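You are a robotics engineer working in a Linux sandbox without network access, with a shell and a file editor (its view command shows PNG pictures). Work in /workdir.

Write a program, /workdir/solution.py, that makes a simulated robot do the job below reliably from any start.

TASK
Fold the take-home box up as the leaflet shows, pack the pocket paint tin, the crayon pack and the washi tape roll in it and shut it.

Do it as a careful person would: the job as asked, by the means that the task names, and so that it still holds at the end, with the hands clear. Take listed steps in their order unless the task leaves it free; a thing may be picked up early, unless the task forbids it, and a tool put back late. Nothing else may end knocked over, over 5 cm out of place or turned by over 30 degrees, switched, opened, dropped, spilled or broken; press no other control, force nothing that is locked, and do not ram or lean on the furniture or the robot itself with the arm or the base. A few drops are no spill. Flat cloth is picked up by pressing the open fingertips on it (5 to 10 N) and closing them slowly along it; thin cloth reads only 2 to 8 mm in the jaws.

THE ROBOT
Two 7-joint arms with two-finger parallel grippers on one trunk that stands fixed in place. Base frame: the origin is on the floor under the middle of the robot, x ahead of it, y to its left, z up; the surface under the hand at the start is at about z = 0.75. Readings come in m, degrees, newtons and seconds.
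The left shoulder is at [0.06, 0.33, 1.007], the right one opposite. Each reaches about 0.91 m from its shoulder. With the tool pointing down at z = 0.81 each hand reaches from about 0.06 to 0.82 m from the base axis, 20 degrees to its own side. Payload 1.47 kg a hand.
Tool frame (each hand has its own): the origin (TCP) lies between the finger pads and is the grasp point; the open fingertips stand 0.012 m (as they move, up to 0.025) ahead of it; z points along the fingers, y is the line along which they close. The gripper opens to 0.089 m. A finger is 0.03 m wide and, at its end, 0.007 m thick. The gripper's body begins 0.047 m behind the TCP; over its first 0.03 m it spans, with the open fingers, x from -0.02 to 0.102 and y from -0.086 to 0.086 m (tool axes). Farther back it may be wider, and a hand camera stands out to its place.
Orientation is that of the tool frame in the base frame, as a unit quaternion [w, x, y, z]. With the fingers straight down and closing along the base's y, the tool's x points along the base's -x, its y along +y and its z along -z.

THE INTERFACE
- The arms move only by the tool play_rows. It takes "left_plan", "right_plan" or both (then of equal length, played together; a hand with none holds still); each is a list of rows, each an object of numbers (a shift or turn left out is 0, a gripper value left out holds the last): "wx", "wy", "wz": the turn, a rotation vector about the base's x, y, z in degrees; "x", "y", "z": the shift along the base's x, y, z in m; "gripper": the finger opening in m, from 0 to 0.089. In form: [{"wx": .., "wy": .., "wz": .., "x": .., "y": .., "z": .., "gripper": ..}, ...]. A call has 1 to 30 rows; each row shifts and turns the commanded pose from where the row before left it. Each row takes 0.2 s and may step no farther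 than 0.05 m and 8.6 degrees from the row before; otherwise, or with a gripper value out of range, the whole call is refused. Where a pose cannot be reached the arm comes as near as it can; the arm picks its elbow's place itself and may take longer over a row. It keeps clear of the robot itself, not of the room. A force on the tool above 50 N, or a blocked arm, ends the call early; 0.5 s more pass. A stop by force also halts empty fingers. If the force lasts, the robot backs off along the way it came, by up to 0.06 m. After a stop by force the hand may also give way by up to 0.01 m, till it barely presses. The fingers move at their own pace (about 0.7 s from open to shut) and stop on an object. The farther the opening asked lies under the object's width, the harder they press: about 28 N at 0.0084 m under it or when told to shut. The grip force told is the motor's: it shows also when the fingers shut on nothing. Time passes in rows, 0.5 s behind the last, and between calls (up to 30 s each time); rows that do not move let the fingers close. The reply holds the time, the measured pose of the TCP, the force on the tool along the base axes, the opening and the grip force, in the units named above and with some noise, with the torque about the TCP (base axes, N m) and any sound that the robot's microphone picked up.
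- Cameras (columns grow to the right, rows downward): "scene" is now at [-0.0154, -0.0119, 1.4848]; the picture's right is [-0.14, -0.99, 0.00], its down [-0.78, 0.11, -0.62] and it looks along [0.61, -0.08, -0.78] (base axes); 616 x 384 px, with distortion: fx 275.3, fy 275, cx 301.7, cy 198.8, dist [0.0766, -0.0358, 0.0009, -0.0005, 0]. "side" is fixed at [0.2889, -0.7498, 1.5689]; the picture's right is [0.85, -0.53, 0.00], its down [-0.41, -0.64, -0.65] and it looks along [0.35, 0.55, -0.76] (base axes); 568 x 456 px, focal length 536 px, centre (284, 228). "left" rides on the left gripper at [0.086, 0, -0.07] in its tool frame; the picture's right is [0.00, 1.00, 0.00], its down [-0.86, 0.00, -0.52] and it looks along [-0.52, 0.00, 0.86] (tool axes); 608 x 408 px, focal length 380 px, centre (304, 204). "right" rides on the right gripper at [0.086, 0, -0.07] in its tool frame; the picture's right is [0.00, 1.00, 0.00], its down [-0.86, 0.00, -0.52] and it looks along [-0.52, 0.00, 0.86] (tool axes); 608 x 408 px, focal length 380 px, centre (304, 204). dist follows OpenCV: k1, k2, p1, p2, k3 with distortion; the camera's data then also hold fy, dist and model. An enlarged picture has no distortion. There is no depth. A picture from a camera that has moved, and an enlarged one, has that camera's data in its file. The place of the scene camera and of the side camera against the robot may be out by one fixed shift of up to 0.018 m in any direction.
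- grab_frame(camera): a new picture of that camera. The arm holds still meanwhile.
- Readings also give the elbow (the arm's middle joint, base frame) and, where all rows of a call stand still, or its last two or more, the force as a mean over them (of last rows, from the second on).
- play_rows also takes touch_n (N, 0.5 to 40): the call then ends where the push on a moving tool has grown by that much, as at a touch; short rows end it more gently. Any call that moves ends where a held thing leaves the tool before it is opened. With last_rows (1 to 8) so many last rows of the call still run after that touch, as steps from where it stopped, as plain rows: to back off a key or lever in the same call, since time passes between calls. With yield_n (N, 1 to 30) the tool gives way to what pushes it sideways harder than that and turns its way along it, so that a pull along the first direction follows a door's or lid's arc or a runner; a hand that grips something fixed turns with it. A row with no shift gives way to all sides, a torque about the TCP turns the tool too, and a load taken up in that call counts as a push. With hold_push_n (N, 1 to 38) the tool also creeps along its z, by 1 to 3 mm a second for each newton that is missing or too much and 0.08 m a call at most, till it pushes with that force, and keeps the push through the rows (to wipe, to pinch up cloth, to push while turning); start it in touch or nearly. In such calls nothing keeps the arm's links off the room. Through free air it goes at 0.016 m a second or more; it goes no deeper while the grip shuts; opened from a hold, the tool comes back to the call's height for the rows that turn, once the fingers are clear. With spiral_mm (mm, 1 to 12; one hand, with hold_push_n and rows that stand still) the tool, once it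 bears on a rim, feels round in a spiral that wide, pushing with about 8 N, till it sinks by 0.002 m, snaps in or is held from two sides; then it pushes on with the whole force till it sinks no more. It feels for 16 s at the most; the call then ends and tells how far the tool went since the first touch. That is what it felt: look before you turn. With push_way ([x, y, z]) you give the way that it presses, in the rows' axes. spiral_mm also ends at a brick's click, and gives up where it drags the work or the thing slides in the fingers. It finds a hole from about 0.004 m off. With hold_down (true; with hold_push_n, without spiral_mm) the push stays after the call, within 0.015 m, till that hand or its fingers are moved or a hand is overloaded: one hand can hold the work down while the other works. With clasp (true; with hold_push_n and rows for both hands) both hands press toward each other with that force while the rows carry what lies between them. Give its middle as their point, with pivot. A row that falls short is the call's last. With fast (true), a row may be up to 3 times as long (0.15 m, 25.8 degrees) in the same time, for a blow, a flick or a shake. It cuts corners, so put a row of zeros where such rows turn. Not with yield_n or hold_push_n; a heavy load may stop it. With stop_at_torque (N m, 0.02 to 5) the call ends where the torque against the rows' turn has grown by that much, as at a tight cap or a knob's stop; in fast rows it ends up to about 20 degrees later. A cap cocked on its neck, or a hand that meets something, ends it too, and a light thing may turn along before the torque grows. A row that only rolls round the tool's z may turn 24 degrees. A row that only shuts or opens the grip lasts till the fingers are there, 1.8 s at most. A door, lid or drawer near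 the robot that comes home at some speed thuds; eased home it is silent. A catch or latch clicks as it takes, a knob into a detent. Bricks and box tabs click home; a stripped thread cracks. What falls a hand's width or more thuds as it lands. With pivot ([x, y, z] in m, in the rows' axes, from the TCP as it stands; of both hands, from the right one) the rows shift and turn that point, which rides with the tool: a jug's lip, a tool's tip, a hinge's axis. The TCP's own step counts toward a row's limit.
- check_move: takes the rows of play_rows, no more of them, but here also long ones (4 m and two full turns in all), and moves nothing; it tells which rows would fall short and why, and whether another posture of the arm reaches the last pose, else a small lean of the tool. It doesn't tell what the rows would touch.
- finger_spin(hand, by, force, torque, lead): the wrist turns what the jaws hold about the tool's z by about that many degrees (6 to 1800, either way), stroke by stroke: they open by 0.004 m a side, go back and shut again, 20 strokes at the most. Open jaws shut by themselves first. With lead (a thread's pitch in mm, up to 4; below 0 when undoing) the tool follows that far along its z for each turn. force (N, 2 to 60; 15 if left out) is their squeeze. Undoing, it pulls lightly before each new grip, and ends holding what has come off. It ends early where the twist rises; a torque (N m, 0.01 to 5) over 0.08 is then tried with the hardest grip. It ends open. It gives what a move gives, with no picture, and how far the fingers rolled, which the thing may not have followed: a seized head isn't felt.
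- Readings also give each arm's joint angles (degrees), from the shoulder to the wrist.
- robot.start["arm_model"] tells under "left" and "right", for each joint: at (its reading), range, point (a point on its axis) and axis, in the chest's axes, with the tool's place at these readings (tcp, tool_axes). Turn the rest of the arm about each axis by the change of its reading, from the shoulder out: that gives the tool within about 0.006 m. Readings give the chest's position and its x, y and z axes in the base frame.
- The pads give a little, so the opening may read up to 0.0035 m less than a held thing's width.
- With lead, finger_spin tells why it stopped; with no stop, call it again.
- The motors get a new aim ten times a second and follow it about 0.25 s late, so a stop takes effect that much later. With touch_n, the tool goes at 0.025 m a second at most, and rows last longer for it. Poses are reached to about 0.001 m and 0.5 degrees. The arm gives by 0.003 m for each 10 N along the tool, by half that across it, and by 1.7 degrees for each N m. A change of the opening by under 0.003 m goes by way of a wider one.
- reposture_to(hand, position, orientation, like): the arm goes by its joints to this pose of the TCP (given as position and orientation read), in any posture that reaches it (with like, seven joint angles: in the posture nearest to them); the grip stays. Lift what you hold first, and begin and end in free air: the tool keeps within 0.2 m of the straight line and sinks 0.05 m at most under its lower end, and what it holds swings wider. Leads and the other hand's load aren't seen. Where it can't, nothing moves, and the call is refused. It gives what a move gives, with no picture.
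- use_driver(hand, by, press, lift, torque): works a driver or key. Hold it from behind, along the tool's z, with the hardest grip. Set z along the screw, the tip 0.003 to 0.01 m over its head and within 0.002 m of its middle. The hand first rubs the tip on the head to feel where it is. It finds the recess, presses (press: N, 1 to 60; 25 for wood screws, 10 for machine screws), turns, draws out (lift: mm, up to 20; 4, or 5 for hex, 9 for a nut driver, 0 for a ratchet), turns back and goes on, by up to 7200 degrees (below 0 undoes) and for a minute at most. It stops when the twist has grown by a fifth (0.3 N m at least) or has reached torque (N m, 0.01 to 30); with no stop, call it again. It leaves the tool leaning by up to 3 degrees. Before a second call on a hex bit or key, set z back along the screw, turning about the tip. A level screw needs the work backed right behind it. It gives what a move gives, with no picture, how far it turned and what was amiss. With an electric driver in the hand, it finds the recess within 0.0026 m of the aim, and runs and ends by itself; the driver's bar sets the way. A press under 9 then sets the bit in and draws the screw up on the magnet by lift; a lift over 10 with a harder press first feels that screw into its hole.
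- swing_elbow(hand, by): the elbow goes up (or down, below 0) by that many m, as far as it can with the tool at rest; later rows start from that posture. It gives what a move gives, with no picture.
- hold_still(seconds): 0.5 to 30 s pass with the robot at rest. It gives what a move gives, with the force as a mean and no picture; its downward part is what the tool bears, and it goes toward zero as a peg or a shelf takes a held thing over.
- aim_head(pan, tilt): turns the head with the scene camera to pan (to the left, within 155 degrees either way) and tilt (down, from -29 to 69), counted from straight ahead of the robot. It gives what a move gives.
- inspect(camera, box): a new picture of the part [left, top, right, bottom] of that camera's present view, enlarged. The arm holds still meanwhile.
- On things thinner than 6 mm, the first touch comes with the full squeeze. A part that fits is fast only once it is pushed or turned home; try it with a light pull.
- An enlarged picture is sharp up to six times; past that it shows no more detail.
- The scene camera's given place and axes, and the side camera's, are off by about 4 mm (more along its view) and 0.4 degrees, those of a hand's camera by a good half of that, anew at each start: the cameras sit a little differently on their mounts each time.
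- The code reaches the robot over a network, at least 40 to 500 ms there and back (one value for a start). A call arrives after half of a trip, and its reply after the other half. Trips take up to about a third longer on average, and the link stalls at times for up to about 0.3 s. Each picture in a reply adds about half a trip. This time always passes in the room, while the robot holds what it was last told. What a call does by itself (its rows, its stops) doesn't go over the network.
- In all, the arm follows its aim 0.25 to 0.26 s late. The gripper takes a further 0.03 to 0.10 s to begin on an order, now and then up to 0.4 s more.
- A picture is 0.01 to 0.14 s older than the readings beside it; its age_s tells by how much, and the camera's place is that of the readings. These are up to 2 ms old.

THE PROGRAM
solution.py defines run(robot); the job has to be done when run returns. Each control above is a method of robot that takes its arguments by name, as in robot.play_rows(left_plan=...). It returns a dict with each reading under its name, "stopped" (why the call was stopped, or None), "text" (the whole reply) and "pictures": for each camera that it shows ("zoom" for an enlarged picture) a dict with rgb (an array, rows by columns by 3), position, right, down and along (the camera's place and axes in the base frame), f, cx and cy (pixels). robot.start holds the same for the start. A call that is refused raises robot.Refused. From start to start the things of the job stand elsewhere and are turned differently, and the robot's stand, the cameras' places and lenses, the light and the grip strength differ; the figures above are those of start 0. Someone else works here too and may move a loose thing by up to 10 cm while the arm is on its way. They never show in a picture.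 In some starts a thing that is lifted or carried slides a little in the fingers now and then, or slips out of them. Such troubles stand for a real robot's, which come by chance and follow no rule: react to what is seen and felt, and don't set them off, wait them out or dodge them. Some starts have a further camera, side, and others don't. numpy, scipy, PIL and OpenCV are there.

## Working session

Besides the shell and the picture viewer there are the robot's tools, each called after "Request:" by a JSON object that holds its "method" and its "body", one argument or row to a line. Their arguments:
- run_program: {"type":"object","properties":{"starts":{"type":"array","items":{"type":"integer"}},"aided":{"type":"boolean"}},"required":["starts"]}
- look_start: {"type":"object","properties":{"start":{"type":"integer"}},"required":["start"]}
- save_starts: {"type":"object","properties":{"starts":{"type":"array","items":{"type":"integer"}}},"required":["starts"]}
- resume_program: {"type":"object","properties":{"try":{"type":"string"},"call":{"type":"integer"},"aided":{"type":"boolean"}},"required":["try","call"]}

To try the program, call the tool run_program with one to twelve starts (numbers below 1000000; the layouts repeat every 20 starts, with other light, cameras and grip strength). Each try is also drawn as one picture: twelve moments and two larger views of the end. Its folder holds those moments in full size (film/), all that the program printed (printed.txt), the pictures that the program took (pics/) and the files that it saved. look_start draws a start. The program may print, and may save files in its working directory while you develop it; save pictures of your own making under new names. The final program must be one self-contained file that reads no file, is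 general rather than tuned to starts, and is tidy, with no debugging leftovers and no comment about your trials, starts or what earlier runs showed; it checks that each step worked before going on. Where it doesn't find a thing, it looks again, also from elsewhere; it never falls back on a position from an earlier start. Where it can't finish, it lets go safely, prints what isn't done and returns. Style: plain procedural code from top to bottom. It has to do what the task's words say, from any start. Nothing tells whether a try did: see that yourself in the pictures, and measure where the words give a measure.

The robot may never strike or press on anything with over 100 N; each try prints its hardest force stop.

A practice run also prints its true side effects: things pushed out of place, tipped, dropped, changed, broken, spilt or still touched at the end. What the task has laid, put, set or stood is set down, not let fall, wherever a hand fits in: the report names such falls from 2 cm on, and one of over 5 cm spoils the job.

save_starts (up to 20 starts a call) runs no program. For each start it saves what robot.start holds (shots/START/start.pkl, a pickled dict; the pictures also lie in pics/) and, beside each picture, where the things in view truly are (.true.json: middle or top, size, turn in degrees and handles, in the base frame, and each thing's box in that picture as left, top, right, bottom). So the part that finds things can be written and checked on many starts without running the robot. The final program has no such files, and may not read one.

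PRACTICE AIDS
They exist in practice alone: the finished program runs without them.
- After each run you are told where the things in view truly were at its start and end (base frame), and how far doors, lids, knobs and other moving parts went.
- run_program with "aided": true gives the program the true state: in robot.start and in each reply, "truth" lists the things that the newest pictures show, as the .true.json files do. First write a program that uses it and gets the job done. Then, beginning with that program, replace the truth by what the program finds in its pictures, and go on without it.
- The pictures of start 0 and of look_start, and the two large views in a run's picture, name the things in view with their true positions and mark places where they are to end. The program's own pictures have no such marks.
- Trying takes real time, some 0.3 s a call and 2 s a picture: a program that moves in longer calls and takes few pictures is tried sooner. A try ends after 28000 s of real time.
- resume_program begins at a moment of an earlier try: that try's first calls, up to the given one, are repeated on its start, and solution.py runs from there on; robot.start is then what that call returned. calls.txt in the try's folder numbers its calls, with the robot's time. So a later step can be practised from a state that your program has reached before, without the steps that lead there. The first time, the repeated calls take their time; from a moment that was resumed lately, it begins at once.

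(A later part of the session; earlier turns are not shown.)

```bash
cd /workdir; cat src/c_see.py src/d_survey.py
```

```text
# ---------------------------------------------------------------- seeing the box

def project(shot, points, state):
    """Pixel places of base-frame points, with the camera's mounting errors taken out."""
    error = np.array([state.get((shot['camera'], i), 0.0) for i in range(6)])
    axes = np.array([shot['right'], shot['down'], shot['along']]).T
    seen = ((points - np.array(shot['position']) * 1000) @ axes - error[:3]) @ turn(error[3:], 1)
    x, y = seen[..., 0] / seen[..., 2], seen[..., 1] / seen[..., 2]
    if shot.get('dist') is not None:
        k1, k2, p1, p2, k3 = shot['dist']
        r2 = x * x + y * y
        scale = 1 + r2 * (k1 + r2 * (k2 + r2 * k3))
        x, y = (x * scale + 2 * p1 * x * y + p2 * (r2 + 2 * x * x), y * scale + 2 * p2 * x * y + p1 * (r2 + 2 * y * y))
    return np.stack([shot['cx'] + shot['f'] * x, shot['cy'] + shot.get('fy', shot['f']) * y], -1) - 0.5


def sample(image, pixels):
    pixels = pixels.astype(np.float32)
    return cv2.remap(image, pixels[..., 0], pixels[..., 1], cv2.INTER_LINEAR)


def sort_colours(shot, camera):
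    """Add the camera's name, a map that is 1 on card, -1 on the blue table and 0 on all else, and a map per item."""
    rgb = cv2.GaussianBlur(shot['rgb'].astype(np.float32), (0, 0), 0.8) + 4
    warmth, green = np.log(rgb[..., 0] / rgb[..., 2]), np.log(rgb[..., 1] / rgb[..., 2])
    lit = rgb.max(2) > 35
    bluish = lit & (warmth < -0.15) & (green < 0)
    if bluish.mean() > 0.03:
        warmth, green = warmth - np.median(warmth[bluish]) - 0.42, green - np.median(green[bluish]) - 0.14
    items = {'paint tin': lit & (green - warmth > 0.5) & (green > -0.08),
             'crayon pack': lit & (green > 0.75) & (green > 0.7 * warmth),
             'tape roll': lit & (warmth - green > 0.17) & (green < 0.05)}
    card = lit & (warmth > 0.28) & (green > 0.4 * warmth)
    table = lit & (warmth < -0.18) & (green < -0.02)
    return dict(shot, camera=camera, kind=card.astype(np.float32) - table, red_less_blue=rgb[..., 0] - rgb[..., 2],
                **{name: colour.astype(np.float32) for name, colour in items.items()})


def photo(camera):
    return sort_colours(call('grab_frame', camera=camera)['pictures'][camera], camera)


def close_up(points):
    """An enlarged picture from the scene camera that holds these base-frame points."""
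    pixels = project(link['scene'], np.array(points), model)
    height, width = link['scene']['kind'].shape
    middle, half = (pixels.max(0) + pixels.min(0)) / 2, (pixels.max(0) - pixels.min(0)) / 2 + 8
    half = np.array([width, height]) * min(0.5, max(half[0] / width, half[1] / height, 1 / 12))
    middle = np.clip(middle, half, [width, height] - half)
    box = [int(round(value)) for value in (*(middle - half), *(middle + half))]
    return sort_colours(call('inspect', camera='scene', box=box)['pictures']['zoom'], 'scene')


def corners(state):
    """The corners of each panel's two faces in the base frame."""
    return [np.array([(x, y, face) for x, y in PANELS[name][3]]) @ rotation.T + shift
            for name, (rotation, shift) in panel_frames(state).items() for face in (-1.5, 1.5)]


def silhouette(shot, state):
    mask = np.zeros(shot['kind'].shape, np.uint8)
    for polygon in corners(state):
        cv2.fillPoly(mask, [np.round(project(shot, polygon, state) * 8).astype(np.int32)], 1, shift=3)
    return mask


def rim_points():
    """Points along all outlines: the panel of each, its flat place, and its edge's direction and outward side."""
    names, points, ways, outs = [], [], [], []
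    for name, (_, _, _, outline) in PANELS.items():
        outline = np.array(outline, float)
        sense = np.sign(cv2.contourArea(outline.astype(np.float32), oriented=True))
        for start, end in zip(outline, np.roll(outline, -1, 0)):
            length = np.linalg.norm(end - start)
            way = (end - start) / length
            for along in np.arange(4, length - 3, 5):
                names.append(list(PANELS).index(name))
                points.append([*(start + way * along), 0])
                ways.append([*way, 0])
                outs.append([way[1] * sense, -way[0] * sense, 0])
    return np.array(names), np.array(points), np.array(ways), np.array(outs)


RIM_PANEL, RIM_POINT, RIM_WAY, RIM_OUT = rim_points()


def rim_pixels(shot, state, flat):
    rotations, shifts = (np.array(part)[RIM_PANEL] for part in zip(*panel_frames(state).values()))
    return project(shot, np.einsum('nij,nj->ni', rotations, flat) + shifts, state)


def match_rim(shot, span):
    """Pair the model's outline with the nearest steps from card to table in the picture."""
    pixels = rim_pixels(shot, model, RIM_POINT)
    way, out, up = (rim_pixels(shot, model, RIM_POINT + step) - pixels for step in (RIM_WAY, RIM_OUT, [0, 0, 1]))
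    normal = way[:, ::-1] * [1, -1] / np.linalg.norm(way, axis=1)[:, None]
    normal *= np.sign((normal * out).sum(1))[:, None]
    flat = RIM_POINT + np.outer(np.sign((normal * up).sum(1)), [0, 0, 1.5])
    pixels = rim_pixels(shot, model, flat)
    lines = pixels[:, None] + np.arange(-span - 4, span + 5)[:, None] * normal[:, None]
    kind, colour = sample(shot['kind'], lines), sample(shot['red_less_blue'], lines)
    drop = colour[:, 3:-5] - colour[:, 5:-3]
    fitting = drop * (kind[:, :-8] > 0.5) * (kind[:, 8:] < -0.5)
    best = np.clip(np.argmax(fitting, 1), 1, 2 * span - 1)
    before, peak, after = (drop[np.arange(len(best)), best + i] for i in (-1, 0, 1))
    offset = best - span + np.clip((before - after) / np.minimum(2 * (before + after - 2 * peak), -1e-6), -1, 1)
    free = sample(silhouette(shot, model).astype(np.float32), (pixels + 3 * normal)[:, None])[:, 0] < 0.3
    return flat, normal, pixels + offset[:, None] * normal, free & (fitting.max(1) > 8)


def fit_model(shots, spreads, spans=(14, 8, 4, 4)):
    """Fit the model's named values, each within its spread, to the pictures. Tells how many rim points agree."""
    keys, prior = list(spreads), np.array([model[key] for key in spreads])
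    spread = np.array(list(spreads.values()), float)
    for span in spans:
        matches = [match_rim(shot, span) for shot in shots]

        def misses(values):
            state = {**model, **dict(zip(keys, values))}
            return np.concatenate([((rim_pixels(shot, state, flat) - found) * normal).sum(1)[good]
                                   for shot, (flat, normal, found, good) in zip(shots, matches)])

        values = np.array([model[key] for key in keys])
        miss = misses(values)
        slopes = np.array([(misses(values + nudge) - miss) / 0.05 for nudge in np.eye(len(keys)) * 0.05]).T
        step = np.zeros(len(keys))
        for _ in range(6):
            weighted = slopes.T / (1 + ((miss + slopes @ step) / (span / 4)) ** 2) / 4
            step = np.linalg.solve(weighted @ slopes + np.diag(spread ** -2),
                                   (prior - values) / spread ** 2 - weighted @ miss)
        model.update(zip(keys, values + step))
    return int((np.abs(miss + slopes @ step) < 2).sum())


# The table from above, in cells of CELL mm: rows run along x, columns along y.
CELL = 3.0
GRID = np.stack(np.meshgrid(np.arange(100, 1100, CELL), np.arange(-1000, 750, CELL), indexing='ij'), -1)


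def from_above(shot, image, height=0.0):
    points = np.dstack([GRID, np.full(GRID.shape[:2], TABLE + height)])
    return sample(image, project(shot, points, model))


def cells(polygons):
    """The cells that these polygons in the base frame cover."""
    mask = np.zeros(GRID.shape[:2], np.uint8)
    for polygon in polygons:
        places = (np.array(polygon)[:, :2] - GRID[0, 0])[:, ::-1] / CELL
        cv2.fillPoly(mask, [np.round(places * 8).astype(np.int32)], 1, shift=3)
    return mask


def shadow(shot, polygons):
    """The cells that these polygons hide from the camera."""
    eye = np.array(shot['position']) * 1000
    return cells([eye + (polygon - eye) * (eye[2] - TABLE) / (eye[2] - polygon[:, 2:]) for polygon in polygons])


def distance_from(mask):
    return cv2.distanceTransform((mask == 0).astype(np.uint8), cv2.DIST_L2, 5) * CELL


def at_cells(image, points):
    return sample(image, ((points[..., :2] - GRID[0, 0]) / CELL)[..., ::-1].reshape(-1, 1, 2)).reshape(points.shape[:-1])


def find_table(shot):
    """The cells of the table top: the hull of the large blue patches."""
    blue = (from_above(shot, shot['kind']) < -0.5).astype(np.uint8)
    _, labels, sizes, _ = cv2.connectedComponentsWithStats(cv2.morphologyEx(blue, cv2.MORPH_OPEN, np.ones((7, 7))))
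    areas = sizes[1:, cv2.CC_STAT_AREA]
    patches = np.isin(labels, 1 + np.flatnonzero(areas > 0.15 * areas.max(initial=0))).astype(np.uint8)
    if not patches.any():
        return patches
    return cv2.fillConvexPoly(np.zeros_like(patches), cv2.convexHull(cv2.findNonZero(patches)), 1)


def search_box(shot, yaws):
    """Find the box anywhere on the table, in its present shape, at one of these turns."""
    seen = from_above(shot, shot['kind']) * link['table']
    home, best = np.array([model['x'], model['y']]), -np.inf
    for yaw in yaws:
        mask = shadow(shot, corners({**model, 'yaw': yaw}))
        left, top, width, height = cv2.boundingRect(mask)
        scores = cv2.matchTemplate(seen, mask[top:top + height, left:left + width].astype(np.float32), cv2.TM_CCORR)
        _, score, _, (column, row) = cv2.minMaxLoc(scores)
        if score > best:
            best, found = score, (*(home + np.array([row - top, column - left]) * CELL), yaw)
    model.update(zip(('x', 'y', 'yaw'), found))


def look(guesses=({},)):
    """Measure the box again. Each guess names crease angles; the one that matches the picture best is refined."""
    for _ in range(2):
        shot = close_up(np.vstack([polygon for guess in guesses for polygon in corners({**model, **guess})]))
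        model.update(max(guesses, key=lambda guess: (silhouette(shot, {**model, **guess}) * shot['kind']).sum()))
        spreads = {name: 4.0 if abs(model[name]) > 1 else 0.1 for name in PANELS if name != 'base'}
        agreeing = fit_model([shot], {'x': 6, 'y': 6, 'yaw': 2, **spreads})
        covered = shot['kind'][silhouette(shot, model) > 0]
        if agreeing >= 30 and (covered < 0).mean() < 0.06:
            return
        search_box(photo('scene'), model['yaw'] + np.arange(-30, 31, 3))
    raise RuntimeError('the box does not look as it should')


def find_item(shot, name):
    """The item's place and turn (x, y, yaw) in the base frame, or None if the picture does not show it whole."""
    length, width, height, _ = ITEMS[name]
    coarse = (from_above(shot, shot[name], height) > 0.4) & (distance_from(link['table']) < 30)
    _, labels = cv2.connectedComponents(cv2.dilate(coarse.astype(np.uint8), np.ones((3, 3))))
    areas = np.bincount(labels[coarse], minlength=1)
    for label in [label for label in np.argsort(-areas)[:4] if areas[label] > 20]:
        patch = GRID[labels == label].mean(0) + np.stack(np.meshgrid(np.arange(-80, 80), np.arange(-80, 80)), -1)
        pixels = project(shot, np.dstack([patch, np.full((160, 160), TABLE + height)]), model)
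        fine = cv2.morphologyEx((sample(shot[name], pixels) > 0.5).astype(np.uint8), cv2.MORPH_OPEN, np.ones((3, 3)))
        fine = (fine > 0) & (at_cells((labels == label).astype(np.float32), patch) > 0.1)
        if not fine.any():
            continue
        middle, sizes, yaw = cv2.minAreaRect(patch[fine].astype(np.float32))
        extra = np.array([max(sizes) - length, min(sizes) - width])
        if extra.min() > -9 and extra.max() < 25:
            # The item's walls show on the camera's side only, so its top is measured from the other side.
            yaw += 90 * (sizes[0] < sizes[1])
            axes = rz(yaw)[:2, :2]
            view = (middle - np.array(shot['position'][:2]) * 1000) @ axes
            return np.array([*(middle + axes @ (np.clip(view / 30, -1, 1) * np.maximum(extra, 0) / 2)), yaw])
    return None


# ---------------------------------------------------------------- finding things and making room

def find_blank():
    """Find the flat blank, and learn the cameras' mounting errors from views of it all round."""
    for hand in aim:
        stow(hand)
    for pan, tilt in ((-8, 55), (-25, 50), (10, 50)):
        call('aim_head', pan=pan, tilt=tilt)
        link['scene'] = photo('scene')
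        link['table'] = find_table(link['scene'])
        search_box(link['scene'], range(-60, 61, 3))
        if fit_model([link['scene']], {'x': 30, 'y': 30, 'yaw': 5}, (4, 4, 3)) > 100:
            break
    else:
        raise RuntimeError('the blank was not found')
    shots = []
    for yaw in (-90, -180, -270):
        rotation = rz(yaw - model['yaw']) @ DOWN
        move('right', [tips(rotation[:, 0] * (30 if yaw == -180 else 80) + [0, 0, 240], rotation, 89)], step=45)
        settle('right')
        shots.append(photo('right'))
    stow('right')
    scene = close_up(np.vstack(corners(model)))
    fit_model(shots, {'x': 30, 'y': 30, 'yaw': 2}, (50, 30, 16, 10))
    fit_model([scene], {('scene', i): 15 for i in range(3)}, (30, 16, 8))
    spreads = {'x': 10, 'y': 10, 'yaw': 1}
    spreads.update({('right', i): 2.0 if i < 3 else 0.25 for i in range(6)})
    spreads.update({('scene', i): 15.0 if i < 3 else 0.4 for i in range(6)})
    if fit_model([scene, *shots], spreads, (10, 6, 4, 3)) < 300:
        raise RuntimeError('the cameras do not agree on the blank')
    link['scene'] = photo('scene')
    link['table'] = find_table(link['scene'])


def locate(name):
    """Look for an item: from the head, beside the box and then all over the table, and then from the left hand."""
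    x, y = model['x'], model['y']
    for middle, half in (((x, y + 270), 200), ((x + 150, y + 330), 130), ((x - 60, y + 330), 130), ((x, y), 200),
                         ((x + 150, y + 150), 130), ((x, y + 500), 200), ((x, y - 300), 250)):
        place = find_item(close_up([(middle[0] + dx, middle[1] + dy, TABLE)
                                    for dx in (-half, half) for dy in (-half, half)]), name)
        if place is not None:
            return place
    for spot in ((400, 200), (550, 200), (480, 0)):
        move('left', [(np.array([*spot, TABLE + 290]), rz(20) @ DOWN, 89)])
        settle('left')
        place = find_item(photo('left'), name)
        if place is not None:
            return place
    raise RuntimeError(f'the {name} was not found')


def item_outline(name, place, height=0.0):
    length, width = ITEMS[name][:2]
    outline = np.array([(x * length / 2, y * width / 2, 0) for x, y in ((1, 1), (1, -1), (-1, -1), (-1, 1))])
    return outline @ rz(place[2]).T + [place[0], place[1], TABLE + height]


def item_radius(name):
    length, width = ITEMS[name][:2]
    return np.hypot(length, width) / 2 if length > width else length / 2


def placed(points, poses):
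    """Points in box coordinates as they would lie in the base frame for each pose (x, y, yaw) of the box."""
    points, poses = np.array(points, float), np.array(poses, float)[:, None]
    c, s = cos(poses[..., 2]), sin(poses[..., 2])
    return np.stack([poses[..., 0] + c * points[:, 0] - s * points[:, 1],
                     poses[..., 1] + s * points[:, 0] + c * points[:, 1]], -1)


def box_pose():
    return np.array([model['x'], model['y'], model['yaw']])


def obstacle_distance(places):
    """For each cell, how far it is from anything on the table that is neither the box nor an item."""
    shot = photo('scene')
    known = shadow(shot, corners(model) + [item_outline(name, place, height)
                                           for name, place in places.items() for height in (0, 19)])
    other = (from_above(shot, shot['kind']) > -0.5) & (link['table'] > 0) & (distance_from(known) > 9)
    return distance_from(cv2.morphologyEx(other.astype(np.uint8), cv2.MORPH_OPEN, np.ones((7, 7))))


def choose_work_pose(clearance, places):
    """The pose of the box that both arms reach best, on the table, clear of the leaflet and near where it lies."""
    poses = np.array([(x, y, yaw) for x in range(300, 621, 10) for y in range(-200, 101, 10)
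                      for yaw in range(-15, 11, 5)] + [box_pose()], float)
    cost = (np.linalg.norm(poses[:, :2] - box_pose()[:2], axis=1) / 40) ** 2 + ((poses[:, 2] + 7) / 3) ** 2
    wrists = {'right': [(160, 35), (140, -110), (0, -640), (-200, -470), (225, -470)],
              'left': [(140, 110), (0, 225), (0, 53), (32, -27)]}
    for hand, points in wrists.items():
        reach = np.linalg.norm(placed(points, poses) - SHOULDER[hand][:2], axis=-1)
        cost += ((np.maximum(reach - 630, 0) / 5) ** 2 + (np.maximum(290 - reach, 0) / 10) ** 2).sum(1)
    far_edge = [(135, y) for y in range(-140, 141, 35)] + [(122, -200), (122, -290), (0, 220), (0, -380)]
    cost += (np.maximum(80 - at_cells(clearance, placed(far_edge, poses)).min(1), 0) / 3) ** 2
    support = at_cells(distance_from(1 - link['table']), placed(PANELS['base'][3] + [(0, 200), (0, -330)], poses))
    cost += (np.maximum(35 - support.min(1), 0) / 1.5) ** 2
    for name, place in places.items():
        offset = place[:2] - poses[:, :2]
        across = offset[:, 0] * cos(poses[:, 2]) + offset[:, 1] * sin(poses[:, 2])
        along = offset[:, 1] * cos(poses[:, 2]) - offset[:, 0] * sin(poses[:, 2])
        cost += 10 * ((along < 260 + item_radius(name)) & (np.abs(across) < 160 + item_radius(name)))
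    return poses[np.argmin(cost)]


def make_room():
    """Choose where to fold the box, and move the items that lie in the way there or too far out."""
    places = {name: locate(name) for name in ITEMS}
    clearance = obstacle_distance(places)
    link['work'] = choose_work_pose(clearance, places)
    track = np.linspace(box_pose(), link['work'], 30)
    blank = both_halves([(138, -350), (138, 148), (85, 205)])
    room = both_halves([(150, -440), (160, 160), (95, 225), (45, 260)])
    from_work = distance_from(cells([*placed(blank, track), *placed(room, track[-1:])]))
    reach = np.linalg.norm(GRID - SHOULDER['left'][:2], axis=-1)
    inside = distance_from(1 - link['table'])
    for name in sorted(ITEMS, key=lambda name: -at_cells(from_work, places[name][None])[0]):
        if (from_work[cells([item_outline(name, places[name])]) > 0].min() > 3
                and at_cells(reach.astype(np.float32), places[name][None])[0] < 690):
            continue
        radius = item_radius(name)
        slack = np.minimum.reduce([from_work - radius, inside - radius, clearance - radius - 50, 660 - reach,
                                   reach - 250, *(np.linalg.norm(GRID - place[:2], axis=-1) - radius - 15
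                                                  - item_radius(other) for other, place in places.items()
                                                  if other != name)])
        score = np.minimum(slack, 12) - np.linalg.norm(GRID - places[name][:2], axis=-1) / 100
        if slack.max() < -15:
            raise RuntimeError(f'there is no room to put the {name} aside')
        spot = GRID[np.unravel_index(np.argmax(score), score.shape)]
        places[name] = transfer(name, places, np.array([*spot, places[name][2]]), 0)
    stow('left')
```

```bash
cd /workdir; cat src/e_items.py src/f_fold.py
```

```text
# ---------------------------------------------------------------- handling the items

def grasp_pose(name, place, others):
    """The yaw, lean and roll of the left hand that reach an item, as upright and clear of others as can be."""
    length, width = ITEMS[name][:2]
    best = (np.inf, None)
    for yaw in 30 + (place[2] + np.arange(0, 360, 180 if length > width else 20) - 30) % 360:
        fingers = place[:2] + np.outer([-1, 1], rz(yaw)[:2, 1]) * (width / 2 + 15)
        crowd = sum(max(0, item_radius(other) + 20 - np.linalg.norm(fingers - spot[:2], axis=1).min())
                    for other, spot in others.items() if other != name)
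        for lean in (0, 10, -10, 20, -20, 30):
            for roll in (0, 10, -10, 18, -18):
                wrist = [*place[:2], TABLE + 60] - 271 * (rz(yaw) @ ry(lean) @ rx(roll) @ DOWN)[:, 2]
                cost = (abs(lean) + 3 * abs(roll) + crowd + abs(yaw - 140) / 30
                        + 5 * max(0, np.linalg.norm(wrist - SHOULDER['left']) - 680))
                if yaw < 290 and cost < best[0]:
                    best = (cost, (yaw, lean, roll))
    return best[1]


def over(point, height, yaw, lean, roll, gap):
    """The waypoint that has the left fingertips at the right level for an item whose underside is at this height."""
    rotation = rz(yaw) @ ry(lean) @ rx(roll) @ DOWN
    level = TABLE + height + 5 + 13 * abs(sin(lean)) + gap / 2 * abs(sin(roll))
    return np.array([*point[:2], level]) - rotation[:, 2] * finger_length(gap), rotation, gap


def pick(name, place, others):
    """Find the item again from just above it and take it. Tells where it lay and how the hand holds it."""
    width = ITEMS[name][1]
    for _ in range(4):
        grasp = grasp_pose(name, place, others)
        move('left', [over(place, 100, *grasp, 80)], step=45)
        settle('left')
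        seen = find_item(photo('left'), name)
        if seen is None:
            stow('left')
            place = locate(name)
            continue
        moved, place = np.linalg.norm(seen[:2] - place[:2]), seen
        if moved < 15:
            break
    else:
        raise RuntimeError(f'the {name} does not lie still under the hand')
    if width < ITEMS[name][0]:
        grasp = (grasp[0] + (place[2] - grasp[0] + 90) % 180 - 90, *grasp[1:])
    floor = 3 if np.abs(to_box([*place[:2], TABLE])).max() < 80 else 0
    gap = width + (10 if floor else 24)
    move('left', [over(place, 70, *grasp, gap), over(place, 26 + floor, *grasp, gap)], step=25)
    if move('left', [over(place, floor, *grasp, gap)], step=5, touch_n=5) == 'touched':
        raise RuntimeError(f'the fingers met something over the {name}')
    grip('left', width - 10)
    if not width - 6 < opening('left') < width + 4:
        grip('left', gap)
        raise RuntimeError(f'the {name} is not in the fingers')
    return place, grasp


def transfer(name, places, goal, floor):
    """Carry an item to a goal (x, y, yaw) on the table (floor 0) or in the box (floor 3). Tells where it ends."""
    width, place = ITEMS[name][1], places[name]
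    for _ in range(4):
        try:
            place, (yaw, lean, roll) = pick(name, place, places)
            end_yaw = yaw if not floor else min(goal[2] + np.array([0, 180]), key=lambda a: abs(a - yaw))

            def carried(point, height, at_yaw, at_roll=0):
                return (*over(point, height, at_yaw, lean, at_roll, width)[:2], None)

            top = 67 if floor else 32
            way = goal[:2] - place[:2]
            rim = goal[:2] - way * min(1, 200 / max(np.linalg.norm(way), 1))
            if move('left', [carried(place, 32, yaw, roll), carried(rim, top, yaw), carried(goal, top, end_yaw),
                             carried(goal, floor + 24, end_yaw)], step=20) == 'lost':
                raise RuntimeError(f'the {name} slipped out')
            move('left', [carried(goal, floor - 4, end_yaw)], step=2.5, touch_n=3)
            grip('left', width + 7)
            move('left', [shifted('left', -aim['left'][1][:, 2] * 25), over(goal, 110, end_yaw, lean, 0, width + 7)], 25)
            grip('left', 80)
            place = find_item(photo('left'), name)
            if place is not None and np.linalg.norm(place[:2] - goal[:2]) < (12 if floor else 20):
                return place
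            raise RuntimeError(f'the {name} is not where it was to go')
        except RuntimeError as trouble:
            print(f'Trying again: {trouble}.')
            stow('left')
            place = locate(name)
    raise RuntimeError(f'the {name} could not be moved')


def pack():
    """Set the three items down side by side in the box, clear of where the wings and the flap will go."""
    for hand in aim:
        stow(hand)
    places = {name: locate(name) for name in ITEMS}
    look()
    for name, (_, _, _, spot) in ITEMS.items():
        goal = np.array([*from_box((*spot, 0))[:2], model['yaw'] + 90])
        if np.linalg.norm(places[name][:2] - goal[:2]) > 12:
            places[name] = transfer(name, places, goal, 3)
    stow('left')


# ---------------------------------------------------------------- folding the tray

def edge_pose(yaw, way, crease, out, height):
    """Shut fingers, narrow side first, whose leading edge is this far out from a crease and this high."""
    way, upright = np.array([*way, 0.0]), rz(yaw) @ DOWN
    rotation = turn(np.cross(way, [0, 0, 1]), 2) @ upright
    return tips(np.array([*crease, height]) + way * out, rotation, 0, -15 * np.sign(upright[:, 0] @ way))


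def reach_edge(hand, yaw, way, crease, length):
    """Set the fingers down beside a flat panel's free edge."""
    approach(hand, [edge_pose(yaw, way, crease, length + 9, 90), edge_pose(yaw, way, crease, length + 9, 10)])
    settle(hand)


def prise_side(s):
    """Push hard on a side's cut edge and carry it up along its arc by friction, so that a finger fits under it."""
    length, push, way = 53.4, 15, np.array([s, 0, 0])

    def edge(out, height):
        return edge_pose(0, (s, 0), (s * 81.4, 35), out, height)

    reach_edge('right', 0, (s, 0), (s * 81.4, 35), length)
    move('right', [edge(length + 9, -0.3), edge(length - 3, -0.3)], step=4)
    error, give = s * tips_now('right')[0] - 81.4 - 15 - length, rz(model['yaw']) @ compliance('right')

    def arc(angle):
        bend = 200 / length * min(1, angle / 14)
        load = way * (push * cos(angle) + bend * sin(angle)) + [0, 0, push * sin(angle) - bend * cos(angle)]
        position, rotation, gap = edge(error + length * cos(angle), length * sin(angle) - 0.5)
        return position - give @ load, rotation, gap

    move('right', [arc(0)], step=3)
    move('right', [arc(angle) for angle in range(6, 43, 6)], step=12)
    move('right', [edge(58, 36), edge(length + 9, 24)], step=20)


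def fold_side(s):
    """Fold a side up: prise it off the table, get a finger behind it and press it far over onto the base."""
    name = f'{SIDE[s]} side'

    def edge(x, height):
        return edge_pose(0, (s, 0), (0, -40), x, height)

    hold('left', 50, rx(-25) @ DOWN, 28)
    brace('left', 28, (-s * 7, 0))
    look()
    if model[name] < 12:
        prise_side(s)
        move('right', [edge(150, 25)])
        look([{name: angle} for angle in range(0, 51, 4)])
        if model[name] < 12:
            raise RuntimeError(f'the {name} did not come up')
    else:
        approach('right', [edge(146, 90)])
    move('right', [edge(143, 25), edge(143, 5)])
    move('right', [edge(x, z) for x, z in ((120, 6), (105, 15), (85, 36), (55, 40), (30, 40))], step=8)
    move('right', [edge(22, 24)], step=5)
    move('right', [edge(30, 45), edge(60, 58), edge(100, 70), edge(110, 110)], step=15)
    stow('right')
    look([{name: angle} for angle in (85, *range(10, 80, 5))])
    if model[name] < 72:
        raise RuntimeError(f'the {name} does not stand')


def slide_box():
    """Take the box by its standing near side and slide it to the work pose."""
    for hand in aim:
        stow(hand)
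    look()
    if (np.abs(link['work'] - box_pose()) < (12, 15, 3)).all():
        return
    rotation = rz(-90) @ DOWN
    approach('right', [tips((-85, -30, 100), rotation, 34), tips((-85, -30, 26), rotation, 34)])
    move('right', [tips((-83, -30, 26), rotation)])
    grip('right', 0)
    if opening('right') < 1.5:
        raise RuntimeError('the near side is not in the fingers')
    track = []
    for state in np.linspace(box_pose(), link['work'], 8)[1:]:
        model.update(zip(('x', 'y', 'yaw'), state))
        track.append(tips((-81.4, -30, 26), rotation))
    move('right', track, step=12, swing=4)
    grip('right', 30)
    stow('right')
    look()
    if (np.abs(link['work'] - box_pose()) > (15, 20, 5)).any():
        raise RuntimeError('the box did not come along')


def fold_ear(hand, s, e, squeeze):
    """Sweep an ear into the box with one finger and pinch it toward its side to set the crease."""
    name, rotation = f'{SIDE[s]} {END[e]} ear', rz(90 * e) @ DOWN

    def finger(x, y, z=22, gap=50):
        return tips((s * (x + gap / 2), e * y, z), rotation, gap)

    look()
    move(hand, [finger(60, 150, 110), finger(112, 112, 110), finger(112, 112)])
    move(hand, [finger(90, 122), finger(60, 122), finger(36, 110), finger(34, 53)], step=12)
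    move(hand, [finger(83 - squeeze, 53, gap=squeeze)], step=5)
    print('ear pinch', opening(hand) - squeeze, link['now'][hand + '_gripper_force'], force(hand))
    move(hand, [finger(34, 53), finger(34, 105)], step=20)
    move(hand, [finger(34, 105, 110), tips((0, e * 190, 130), rotation, 50)])
    look([{name: angle} for angle in (90 if e < 0 else 80, *range(0, 70, 10))])
    if model[name] < 65:
        raise RuntimeError(f'the {name} did not stay in')


def fold_ears(e):
    """Fold in the two ears at one end. The back ears must rest square, or they would jam the back wall."""
    hand, holder = ('right', 'left') if e < 0 else ('left', 'right')
    stow(hand)
    hold(holder, 50 if e < 0 else -40, rx(25 * e) @ DOWN, 14)
    brace(holder, 14)
    approach(hand, [tips((0, e * 190, 130), rz(90 * e) @ DOWN, 50)])
    for s in SIDE:
        if model[f'{SIDE[s]} {END[e]} ear'] < 65:
            fold_ear(hand, s, e, 17 if e < 0 else 28)
    stow(hand)


def front_pose(y, z, lean, gap=0.0):
    """The left hand leaning over the front, with the inner face of its leading fingertip at (y, z)."""
    return tips((0, y + gap / 2 * cos(lean), z - gap / 2 * sin(lean)), rx(-lean) @ DOWN, gap)


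def front_arc(angle, lean, radius, gap=0.0):
    return front_pose(86.6 + radius * cos(angle), 1.5 + radius * sin(angle), lean, gap)


def front_span(y, z, outer_z):
    """Open fingers, one at (y, z) over the inner wall and one on the front wall's outside at height outer_z."""
    return front_pose(y, z, np.degrees(np.arctan2(z - outer_z, 88 - y)), np.hypot(z - outer_z, 88 - y))


def front_shape(front, top, inner):
    return {'front wall': front, 'wall top': top, 'inner wall': inner}


def prise_front():
    """Lift the front strip's end by friction, so that a finger fits under it."""
    length = 111.4

    def edge(out, height):
        return edge_pose(90, (0, 1), (0, 86.6), out, height)

    def arc(angle):
        radius = length - 6 - angle / 5
        return edge(radius * cos(angle), radius * sin(angle) + 0.3)

    reach_edge('left', 90, (0, 1), (0, 86.6), length)
    move('left', [edge(length + 9, 0.3), arc(0)], step=4)
    move('left', [arc(angle) for angle in (2, 4, 6, 10, 15)], step=3)
    move('left', [arc(angle) for angle in range(20, 56, 5)], step=6)
    move('left', [edge(length + 9, 60), front_pose(215, 50, 35)], step=20)


def fold_front():
    """Raise the front wall, roll the inner wall over the ears and press until its tabs click into the base."""
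    stow('left')
    hold('right', -40, rx(25) @ DOWN, 24)
    brace('right', 24, (0, -3))
    look()
    prise_front()
    look([front_shape(a * 0.6, a * 0.2, a * 0.2) for a in range(0, 50, 4)])
    move('left', [front_pose(205, 8, 35)])
    move('left', [front_pose(182, 8, 35), *(front_arc(angle, lean, 91) for angle, lean in (
        (12, 35), (20, 35), (30, 35), (40, 30), (50, 20), (60, 10), (68, 0)))], step=8)
    move('left', [front_pose(115, 68, 0), front_pose(110, 51, 0)], step=4)
    move('left', [front_pose(135, 65, 10), front_pose(175, 60, 30)], step=10)
    look([front_shape(a, b, b) for a in range(20, 60, 8) for b in range(10, 60, 8)])
    move('left', [front_pose(165, 25, 35), front_pose(150, 7, 35), front_pose(132, 7, 35)], step=12)
    move('left', [front_arc(angle, lean, 44) for angle, lean in ((15, 35), (30, 35), (45, 35), (60, 30), (75, 20))]
         + [front_pose(95, 42, 15)], step=6)
    move('left', [front_pose(150, 45, 35)], step=12)
    look([front_shape(a, b, b) for a in range(30, 70, 8) for b in range(10, 60, 8)])
    move('left', [front_pose(140, 66, 45, 36)], step=20)
    move('left', [front_arc(angle, lean, 69, 36) for angle, lean in ((66, 50), (76, 50), (86, 50), (96, 46))], step=6)
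    move('left', [front_pose(60, 67, 42, 36), front_span(54, 60, 39), front_span(52, 50, 33), front_span(57, 37, 28)],
         step=4)
    move('left', [front_pose(50, 28, 5, 40), front_pose(48, 16, 0, 41), front_pose(53, 7, 0, 36)], step=4)
    for gap in (28, 20, 12, 4):
        move('left', [front_pose(88 - gap, 5.5, 0, gap)], step=3)
    move('left', [front_pose(83, 5.5, 0)], step=3)
    grip('left', 0)
    print('foot pinch', opening('left'), force('left'))
    move('left', [front_pose(72, 5.5, 0, 22)], step=5)
    move('left', [front_pose(72, 80, 0, 22), front_pose(83, 80, 0), front_pose(83, 64, 0)])
    move('left', [front_pose(83, 50, 0)], touch_n=4)
    for newtons in (22, 30):
        print('seat', re.findall('heard.*', press('left', newtons)['text']), tips_now('left'))
    stow('left')
    model.update(front_shape(90, 92, 87))
    model.update({f'{SIDE[s]} {part}': 90 for s in SIDE for part in ('side', 'front ear')})
    look()
```

```bash
cd /workdir; cat src/g_lid.py src/z_run.py; cat dev/build.py dev/harness.py dev/o4.py dev/off.py
```

```text
# ---------------------------------------------------------------- folding the lid and shutting it

def lid_point(back, lid, along, off=0.0):
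    """The (y, z) of a spot along the lid and off its inner face, for these angles of back wall and lid."""
    slope = back + lid
    return (-86.6 - 52.8 * cos(back) - along * cos(slope) + off * sin(slope),
            1.5 + 52.8 * sin(back) + along * sin(slope) + off * cos(slope))


def slanted(y, z, dip, gap=0.0):
    """The right hand pointing at the box from behind, dipping by an angle, its lower fingertip at (y, z)."""
    return tips((0, y + gap / 2 * sin(dip), z + gap / 2 * cos(dip)), rx(90 - dip) @ rz(180) @ DOWN, gap)


def lid_slope(along=130):
    """The angle at which the lid stands open, as seen from the foot of the back wall."""
    y, z = lid_point(model['back wall'], model['lid'], along)
    return np.degrees(np.arctan2(z - 1.5, -86.6 - y))


def look_at_lid():
    look([{'back wall': slope * 0.7, 'lid': slope * 0.3} for slope in range(0, 70, 3)])


def hold_for_lid():
    stow('right')
    hold('left', -20, rx(-20) @ rz(270) @ DOWN, 30, gap=58)
    brace('left', 30)
    look_at_lid()


def prise_lid():
    """Lift the flap's end by friction, so that a finger fits under it."""
    length = 260.4

    def edge(out, height):
        return edge_pose(-90, (0, -1), (0, -86.6), out, height)

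    def arc(angle):
        radius = length - 4.5 - angle / 10
        return edge(radius * cos(angle), radius * sin(angle) + 0.3)

    reach_edge('right', -90, (0, -1), (0, -86.6), length)
    move('right', [edge(length + 9, 0.3), arc(0)], step=4)
    move('right', [arc(angle) for angle in (1, 2, 4, 6)], step=3)
    move('right', [arc(angle) for angle in range(10, 36, 5)], step=8)
    move('right', [edge(length + 25, 130), slanted(-420, 110, 45, 75)], step=20)


def raise_back():
    """Scoop the lid up, take it by the flap and swing it upright, which creases the foot of the back wall."""
    def at(slope, dip, gap, radius=236):
        return slanted(*lid_point(slope, 0, radius - 52.8, -2), dip, gap)

    hold_for_lid()
    if lid_slope(205) < 3:
        prise_lid()
        look([{'lid': angle} for angle in range(0, 20, 2)])
        if lid_slope(205) < 3:
            raise RuntimeError('the lid did not come up')
    else:
        approach('right', [slanted(-420, 110, 45, 75)])
    move('right', [slanted(-410, 6, 45, 75)])
    move('right', [slanted(-325, 6, 45, 75), *(at(slope, 45, 75) for slope in (10, 20, 30, 40))], step=20)
    move('right', [at(40, 45, gap) for gap in (55, 35, 15, 4)])
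    grip('right', 0)
    if opening('right') < 1.5:
        raise RuntimeError('the flap is not in the fingers')
    move('right', [at(40, 43, 0, 249)], step=4)
    move('right', [at(slope, slope + 1, 0, 251) for slope in (50, 60, 70, 80, 87, 92, 80, 65, 50, 38)], step=20)
    grip('right', 40)
    move('right', [shifted('right', -aim['right'][1][:, 2] * 70)])
    stow('right')
    look_at_lid()
    if lid_slope() < 22:
        raise RuntimeError('the back wall fell flat again')


def wing_pose(s, slope, along, out, up, pitch, splay, gap, edge=0.0):
    """The right hand at a wing: its tips along the lid, out from the wing's crease and up from the lid's face.

    The jaws close at right angles to a wing that stands at pitch; the fingers point down the crease, splayed."""
    down_crease, face = np.array([0, cos(slope), -sin(slope)]), np.array([0, sin(slope), cos(slope)])
    across = cos(pitch) * np.array([s, 0, 0]) + sin(pitch) * face
    z = cos(splay) * down_crease - sin(splay) * across
    x = s * (sin(splay) * down_crease + cos(splay) * across)
    point = np.array([s * (77 + out), -86.6, 1.5]) - along * down_crease + up * face
    return tips(point, np.stack([x, np.cross(z, x), z], 1), gap, -s * edge)


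def fold_wing(s):
    """Twist a wing up between the fingers, then pinch it nearly flat onto the lid so that it rests square."""
    name = f'{SIDE[s]} wing'
    hold_for_lid()
    rest = lid_slope()

    def fork(angle, splay, gap, slope=rest, along=161, radius=22, up=0):
        return wing_pose(s, slope, along, radius * cos(angle), radius * sin(angle) + up, angle, splay, gap)

    def jaws(out, up, pitch, splay, gap, slope=rest, along=160):
        return wing_pose(s, slope, along, out - gap / 2 * sin(pitch), up + gap / 2 * cos(pitch), pitch, splay, gap, 15)

    if model[name] < 55:
        start = model[name]
        approach('right', [fork(start, 12, 70, along=240, radius=32, up=90), fork(start, 12, 70, along=230, radius=32),
                           fork(start, 15, 70)])
        move('right', [fork(start, 15, 5)])
        grip('right', 5)
        move('right', [fork(angle, min(45, 15 + angle / 3), 5, min(50, rest + angle / 2.5))
                       for angle in (15, 30, 45, 60, 75, 90, 105, 118, 130) if angle > start], step=10, swing=5)
        move('right', [fork(110, 45, 5, 45), fork(90, 45, 5, 40), fork(72, 40, 5)], swing=6)
        move('right', [fork(72, 40, 30)])
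        move('right', [fork(72, 40, 30, along=210, radius=80), jaws(35, 20, 20, 10, 38, along=200)])
        look([{name: angle} for angle in (67, *range(0, 60, 10))])
        if model[name] < 55:
            raise RuntimeError(f'the {name} did not come up')
    else:
        approach('right', [jaws(35, 110, 20, 10, 38, along=200), jaws(35, 20, 20, 10, 38, along=200)])
    lifted = rest + 15
    move('right', [jaws(30, -30, -25, 10, 38, along=170), jaws(-3, -25, -25, 10, 38)])
    move('right', [jaws(-3, -2, -25, 12, 38), jaws(-3, -2, -25, 15, 38, lifted)], step=15)
    move('right', [jaws(-12, -2, -5, 22, 35, lifted), jaws(-36, -2, 0, 30, 35, lifted)], step=5, swing=4)
    move('right', [jaws(-36, -2, 0, 30, 12, lifted)], step=3)
    grip('right', 12)
    print('wing pinch', opening('right'), link['now']['right_gripper_force'])
    move('right', [jaws(-36, -2, 0, 30, gap, lifted) for gap in (30, 50, 70)])
    move('right', [jaws(-36, -2, 0, 30, 70, rest + 3), jaws(12, -6, 0, 20, 70, along=170),
                   jaws(15, -6, 0, 15, 70, along=260)], step=20)
    stow('right')
    look([{name: angle} for angle in (92, *range(50, 85, 5))])
    if model[name] < 83:
        raise RuntimeError(f'the {name} does not stand square')


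def fold_flap():
    """Twist the flap in, but only so far that it stays springy: its push on the front wall keeps the lid shut."""
    hold_for_lid()
    rest, start = lid_slope(163), model['flap']
    lead = model['back wall'] + model['lid'] - rest

    def fork(slope, angle, gap=5, twist=5, radius=22):
        y, z = lid_point(slope, 0, 163.1)
        dip = slope + angle
        return slanted(y - radius * cos(dip) - gap / 2 * sin(dip), z + radius * sin(dip) - gap / 2 * cos(dip),
                       dip + twist, gap)

    start += lead
    approach('right', [fork(rest, start, 70, 0, 90), fork(rest, start, 70, 0)])
    move('right', [fork(rest, start, 5, 0)])
    grip('right', 5)
    move('right', [fork(slope, angle) for slope, angle in ((rest, start + 15), (32, 60), (27, 80), (22, 100), (20, 112))],
         step=12)
    move('right', [fork(25, 90, twist=0), fork(rest, 62, twist=0)])
    move('right', [fork(rest, 62, 30, 0), fork(rest, 62, 30, 0, 100), slanted(-330, 270, 80, 30)])
    stow('right')
    look([{'flap': angle} for angle in range(0, 81, 5)])
    if model['flap'] < 40:
        raise RuntimeError('the flap did not stay bent')


def shut_lid():
    """Push the lid over while the left hand stops the box, tuck the flap in behind the front wall, press it home."""
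    def corner(slope):
        y, z = lid_point(slope, 0, 165)
        return slanted(y - 8, z - 30, 80)

    def clamp(ajar, gap=80, least_dip=40):
        """One finger on the lid, which is ajar by an angle, and the other behind the back wall."""
        y, z = lid_point(88, 92 - ajar, 70, -2)
        dip = max(least_dip, np.degrees(np.arcsin(np.clip((y + 89.5) / gap, -1, 1)))) if gap > 70 else least_dip
        return slanted(y - gap * sin(dip), z - gap * cos(dip), dip, gap)

    def pusher(y, z, lean=0):
        return tips((0, y, z), rx(-lean) @ rz(270) @ DOWN, 80, -15)

    for hand in aim:
        stow(hand)
    look_at_lid()
    approach('left', [pusher(125, 120, 35), pusher(113, 43, 35), pusher(89, 43, 35)])
    first = min(lid_slope(163) - 5, 80)
    approach('right', [slanted(-330, 260, 80), slanted(-330, corner(first)[0][2] - TABLE - 30, 80), corner(first)])
    move('right', [corner(slope) for slope in np.linspace(first, 90, 7)], step=15)
    move('right', [slanted(*lid_point(84, 16, 125, -5), 65), clamp(70, 0, 50),
                   *(clamp(66, gap, 42) for gap in (20, 40, 60, 80))], step=12)
    move('right', [clamp(ajar) for ajar in (60, 52, 45, 38, 30, 22)], step=8)
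    model.update({'back wall': 90, 'lid': 67})
    look()
    move('left', [pusher(110, 60, 25), pusher(118, 74)], step=15)
    move('left', [pusher(102, 72), pusher(92, 65), pusher(82, 60), pusher(72, 59)], step=4)
    move('right', [clamp(ajar) for ajar in (17, 12, 9)], step=3)
    move('left', [pusher(95, 62), pusher(95, 110), pusher(35, 110), pusher(35, 85)], step=20)
    move('left', [pusher(35, 56)], step=4, touch_n=12)
    rise('left', 120)
    move('right', [shifted('right', -aim['right'][1][:, 2] * 100)], step=20)
    for hand in aim:
        stow(hand)
    look([{'back wall': 88, 'lid': angle, 'flap': 87} for angle in range(92, 30, -4)])
    if model['back wall'] + model['lid'] < 174:
        raise RuntimeError('the lid did not stay shut')


# ---------------------------------------------------------------- the job

STEPS = [
    ('find the blank', find_blank, ()),
    ('make room', make_room, ()),
    ('fold the near side', fold_side, (-1,)),
    ('slide the box within reach', slide_box, ()),
    ('fold the far side', fold_side, (1,)),
    ('fold the back ears', fold_ears, (-1,)),
    ('fold the front ears', fold_ears, (1,)),
    ('fold and lock the front wall', fold_front, ()),
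    ('raise the back wall', raise_back, ()),
    ('fold the near wing', fold_wing, (-1,)),
    ('fold the far wing', fold_wing, (1,)),
    ('fold the flap', fold_flap, ()),
    ('pack the items', pack, ()),
    ('shut the lid', shut_lid, ()),
]


def let_go():
    """Open whatever the fingers hold and take both hands clear."""
    for hand in aim:
        for _ in range(3):
            try:
                if link['now'][hand + '_gripper_force'] > 3 and opening(hand) > 1.5 and force(hand)[2] < 8:
                    grip(hand, min(opening(hand) + 20, 89))
                stow(hand)
                break
            except (RuntimeError, link['robot'].Refused) as trouble:
                print(f'Clearing the {hand} hand: {trouble}.')


def run(robot):
    link.update(robot=robot, now=robot.start)
    aim.update({hand: pose(hand) for hand in SHOULDER})
    model.update({name: 0.0 for name in PANELS}, x=500.0, y=-100.0, yaw=0.0)
    model.update({(camera, i): 0.0 for camera in ('scene', 'right') for i in range(6)})
    for number, (title, step, arguments) in enumerate(STEPS):
        for _ in range(4):
            try:
                step(*arguments)
                break
            except (RuntimeError, robot.Refused) as trouble:
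                print(f'Could not {title}: {trouble}.')
                let_go()
        else:
            print('Not done: ' + ', '.join(title for title, _, _ in STEPS[number:]) + '.')
            return
    print('The box is folded, packed and shut.')
import sys,glob,base64,pickle
# usage: build.py final | dev [first=..] [last=..] [retries=..] [from=TRY]
src=''.join(open(f).read() for f in sorted(glob.glob('src/*.py')))
if sys.argv[1]=='dev':
    o=dict(a.split('=') for a in sys.argv[2:]); opt={k:int(v) for k,v in o.items() if k in('first','last','retries')}
    if 'from' in o:
        fs=glob.glob(f"runs/{o['from']}/**/state{opt['first']}_*.pkl",recursive=True); fs.sort(key=lambda f:int(f[:-4].split('_')[-1])); f=fs[int(o.get('k',0))]
        opt['state']=base64.b64encode(open(f,'rb').read()).decode(); print('resume',o['from'],'call',f[:-4].split('_')[-1])
        opt['arm']=base64.b64encode(pickle.dumps(pickle.load(open('shots/%d/start.pkl'%(int(o['from'].split('start')[1])%20),'rb'))['arm_model'])).decode()
    src+=open('dev/harness.py').read()+f'OPT={opt!r}\n'
    if 'extra' in o: src+=open(o['extra']).read()
open('solution.py','w').write(src); compile(src,'s','exec')


# ======== dev harness
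import pickle,base64,traceback
np.set_printoptions(precision=1,suppress=True,linewidth=200)
DEV=dict(n=0,truth={},last=[])
_call,_look,_run=call,look,run
SH={'front wall':'A','wall top':'B','inner wall':'C','far side':'sF','near side':'sN','far front ear':'efF','near front ear':'efN','far back ear':'ebF','near back ear':'ebN','back wall':'bk','lid':'lid','far wing':'wF','near wing':'wN','flap':'fl'}
def tname(k): return 'take-home box '+k.replace('far ','left ').replace('near ','right ').replace('wing','lid wing').replace('flap','lid flap')
def call(control,**a):
    DEV['n']+=1
    r=_call(control,**a)
    if r.get('truth'): DEV['last']={t['name']:t for t in r['truth']}
    if r.get('stopped') and 'as much as was asked' not in r['stopped'] and 'held thing' not in r['stopped']: print('  STOP',DEV['n'],r['stopped'][:110])
    for l in r['text'].split('\n'):
        if 'out of reach' in l or 'leant' in l or 'thud' in l: print('  >>',DEV['n'],l[:160])
    return r
DEV['prev']={}
def look(*a,**k):
    try: _look(*a,**k)
    finally:
        T=DEV['last']; out=f"  L{DEV['n']} ({model['x']:.0f},{model['y']:.0f},{model['yaw']:.1f})"
        if T and 'take-home box' in T:
            fr=panel_frames(model); A=[];B=[]
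            for k in ['base',*SH]:
                t=T.get(tname(k) if k!='base' else 'take-home box')
                if t and (k=='base' or k in('far side','near side','back wall','front wall','lid')):
                    st={**model,**{q:T[tname(q)]['now'] for q in SH if tname(q) in T}}; R,s_=panel_frames(st)[k]
                    o=np.array(PANELS[k][3]); A.append(to_box(R@[*(o.max(0)+o.min(0))/2,0]+s_)[:2]); B.append(to_box(np.array(t['centre'])*1000)[:2])
            A=np.array(A);B=np.array(B); a=A-A.mean(0); b=B-B.mean(0)
            y=np.degrees(np.arctan2((a[:,0]*b[:,1]-a[:,1]*b[:,0]).sum(),(a*b).sum()+1e-9)); e=B.mean(0)-rz(y)[:2,:2]@A.mean(0)
            out+=f" e({-e[0]:.1f},{-e[1]:.1f},{-y:.1f})"
        for k,v in SH.items():
            t=T.get(tname(k)) if T else None; cur=(model[k],t['now'] if t else None); old=DEV['prev'].get(k,(0,0))
            if abs(cur[0]-old[0])>2 or (t and abs(cur[1]-(old[1] or 0))>2):
                out+=f" {v}={cur[0]:.0f}"+(f"/{cur[1]:.0f}" if t else ''); DEV['prev'][k]=cur
        print(out)
def wrap(i,title,step):
    def f(*a):
        keep={k:v for k,v in link.items() if k in('work',)}
        pickle.dump(dict(model=dict(model),link=keep,n=DEV['n']),open(f'state{i}_{DEV["n"]}.pkl','wb'))
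        print(f"#{i} {title} @{DEV['n']} t={link['now']['t']:.0f}")
        DEV['tries']=DEV.get('tries',0)+1 if DEV.get('step')==i else 0; DEV['step']=i
        if DEV['tries']>OPT.get('retries',3): raise SystemExit
        step(*a)
        if i==1: print('  work',link['work'])
    return f
def run(robot):
    global STEPS
    STEPS=[(t,wrap(i,t,s),a) for i,(t,s,a) in enumerate(STEPS)][OPT.get('first',0):OPT.get('last',99)+1]
    if 'state' in OPT:
        st=pickle.loads(base64.b64decode(OPT['state'])); DEV['n']=st['n']
        def restore():
            if 'left_position' not in link['now']: call('hold_still',seconds=0.5)
            model.update(st['model']); link.update(st['link']); link['scene']=photo('scene'); link['table']=find_table(link['scene'])
        STEPS.insert(0,('restore',restore,()))
        if 'left_position' not in robot.start:
            r=robot.hold_still(seconds=0.5); DEV['n']+=1; robot.start={**robot.start,**r}
        if 'arm_model' not in robot.start: robot.start['arm_model']=pickle.loads(base64.b64decode(OPT['arm']))
    try: _run(robot)
    except SystemExit: print('dev stop')
exec(open('dev/off.py').read())
N={'paint tin':'pocket paint tin','crayon pack':'crayon pack','tape roll':'washi tape roll'}
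ims=[]
for n in range(20):
    P=pickle.load(open(f'shots/{n}/start.pkl','rb'))['pictures']; reset(); T=truth(n)
    sh=sort_colours(P['scene'],'scene'); model.update(zip(('x','y','yaw'),truepose(T)))
    fit_model([sh],{('scene',i):15. if i<3 else .4 for i in range(6)},(8,6,4,3,3)); link['table']=find_table(sh)
    photo=lambda c: sh; locate=lambda k: np.array([*(1000*np.array(T[N[k]]['centre'][:2])),T[N[k]]['yaw']]); stow=lambda h:0
    moves=[]
    def transfer(name,places,goal,floor): moves.append((name,places[name],goal)); return goal
    t0=time.time()
    try: make_room()
    except RuntimeError as e: print(e)
    w=link['work']; print(n,box_pose().round(),w.round(),[m[0][:4] for m in moves],round(time.time()-t0,1))
    im=from_above(sh,sh['rgb']).copy()
    def poly(p,c): cv2.polylines(im,[np.round((np.array(p)[:,:2]-GRID[0,0])[:,::-1]/CELL).astype(np.int32)],True,c,1)
    for p in corners({**model,'x':w[0],'y':w[1],'yaw':w[2]})[::2]: poly(p,(255,0,0))
    for k,a,b in moves: poly(item_outline(k,b),(0,255,0)); poly([a,b],(255,255,255))
    im=im[::-1,::-1][50:320,70:420].copy(); cv2.putText(im,str(n),(3,20),0,0.7,(255,0,0),2); ims.append(im)
Image.fromarray(np.vstack([np.hstack(ims[i*4:i*4+4]) for i in range(5)])).save('pics/m.png')
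import sys,glob,json,pickle,time; sys.path.insert(0,'dev')
import numpy as np
from PIL import Image
np.set_printoptions(precision=2,suppress=True,linewidth=200)
for f in sorted(glob.glob('src/[a-y]_*.py')): exec(compile(open(f).read(),f,'exec'))
from col import truth
def loadpic(p,cam):
    d=json.load(open(p+'.json')); d['rgb']=np.array(Image.open(p+'.png').convert('RGB')); return sort_colours(d,cam)
def truepose(T):
    names={'base':'','front wall':' front wall','back wall':' back wall','far side':' left side','near side':' right side','lid':' lid','wall top':' wall top'}
    A=[];B=[]
    for k,v in names.items():
        t=T.get('take-home box'+v)
        if t:
            o=np.array(PANELS[k][3]); A.append((o.max(0)+o.min(0))/2); B.append(np.array(t['centre'][:2])*1000)
    A=np.array(A);B=np.array(B); a=A-A.mean(0); b=B-B.mean(0)
    y=np.degrees(np.arctan2((a[:,0]*b[:,1]-a[:,1]*b[:,0]).sum(),(a*b).sum()))
    return np.array([*(B.mean(0)-rz(y)[:2,:2]@A.mean(0)),y])
def draw(shot,span=4):
    im=shot['rgb'].copy(); flat,n,found,good=match_rim(shot,span); px=rim_pixels(shot,model,flat)
    for p,g in zip(px,good):
        if 0<=p[0]<im.shape[1]-1 and 0<=p[1]<im.shape[0]-1: im[int(round(p[1])),int(round(p[0]))]=(0,255,0) if g else (255,0,0)
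    return im
def reset():
    model.clear(); model.update({k:0.0 for k in PANELS},x=500.0,y=-100.0,yaw=0.0); model.update({(c,i):0.0 for c in ('scene','right') for i in range(6)})
```

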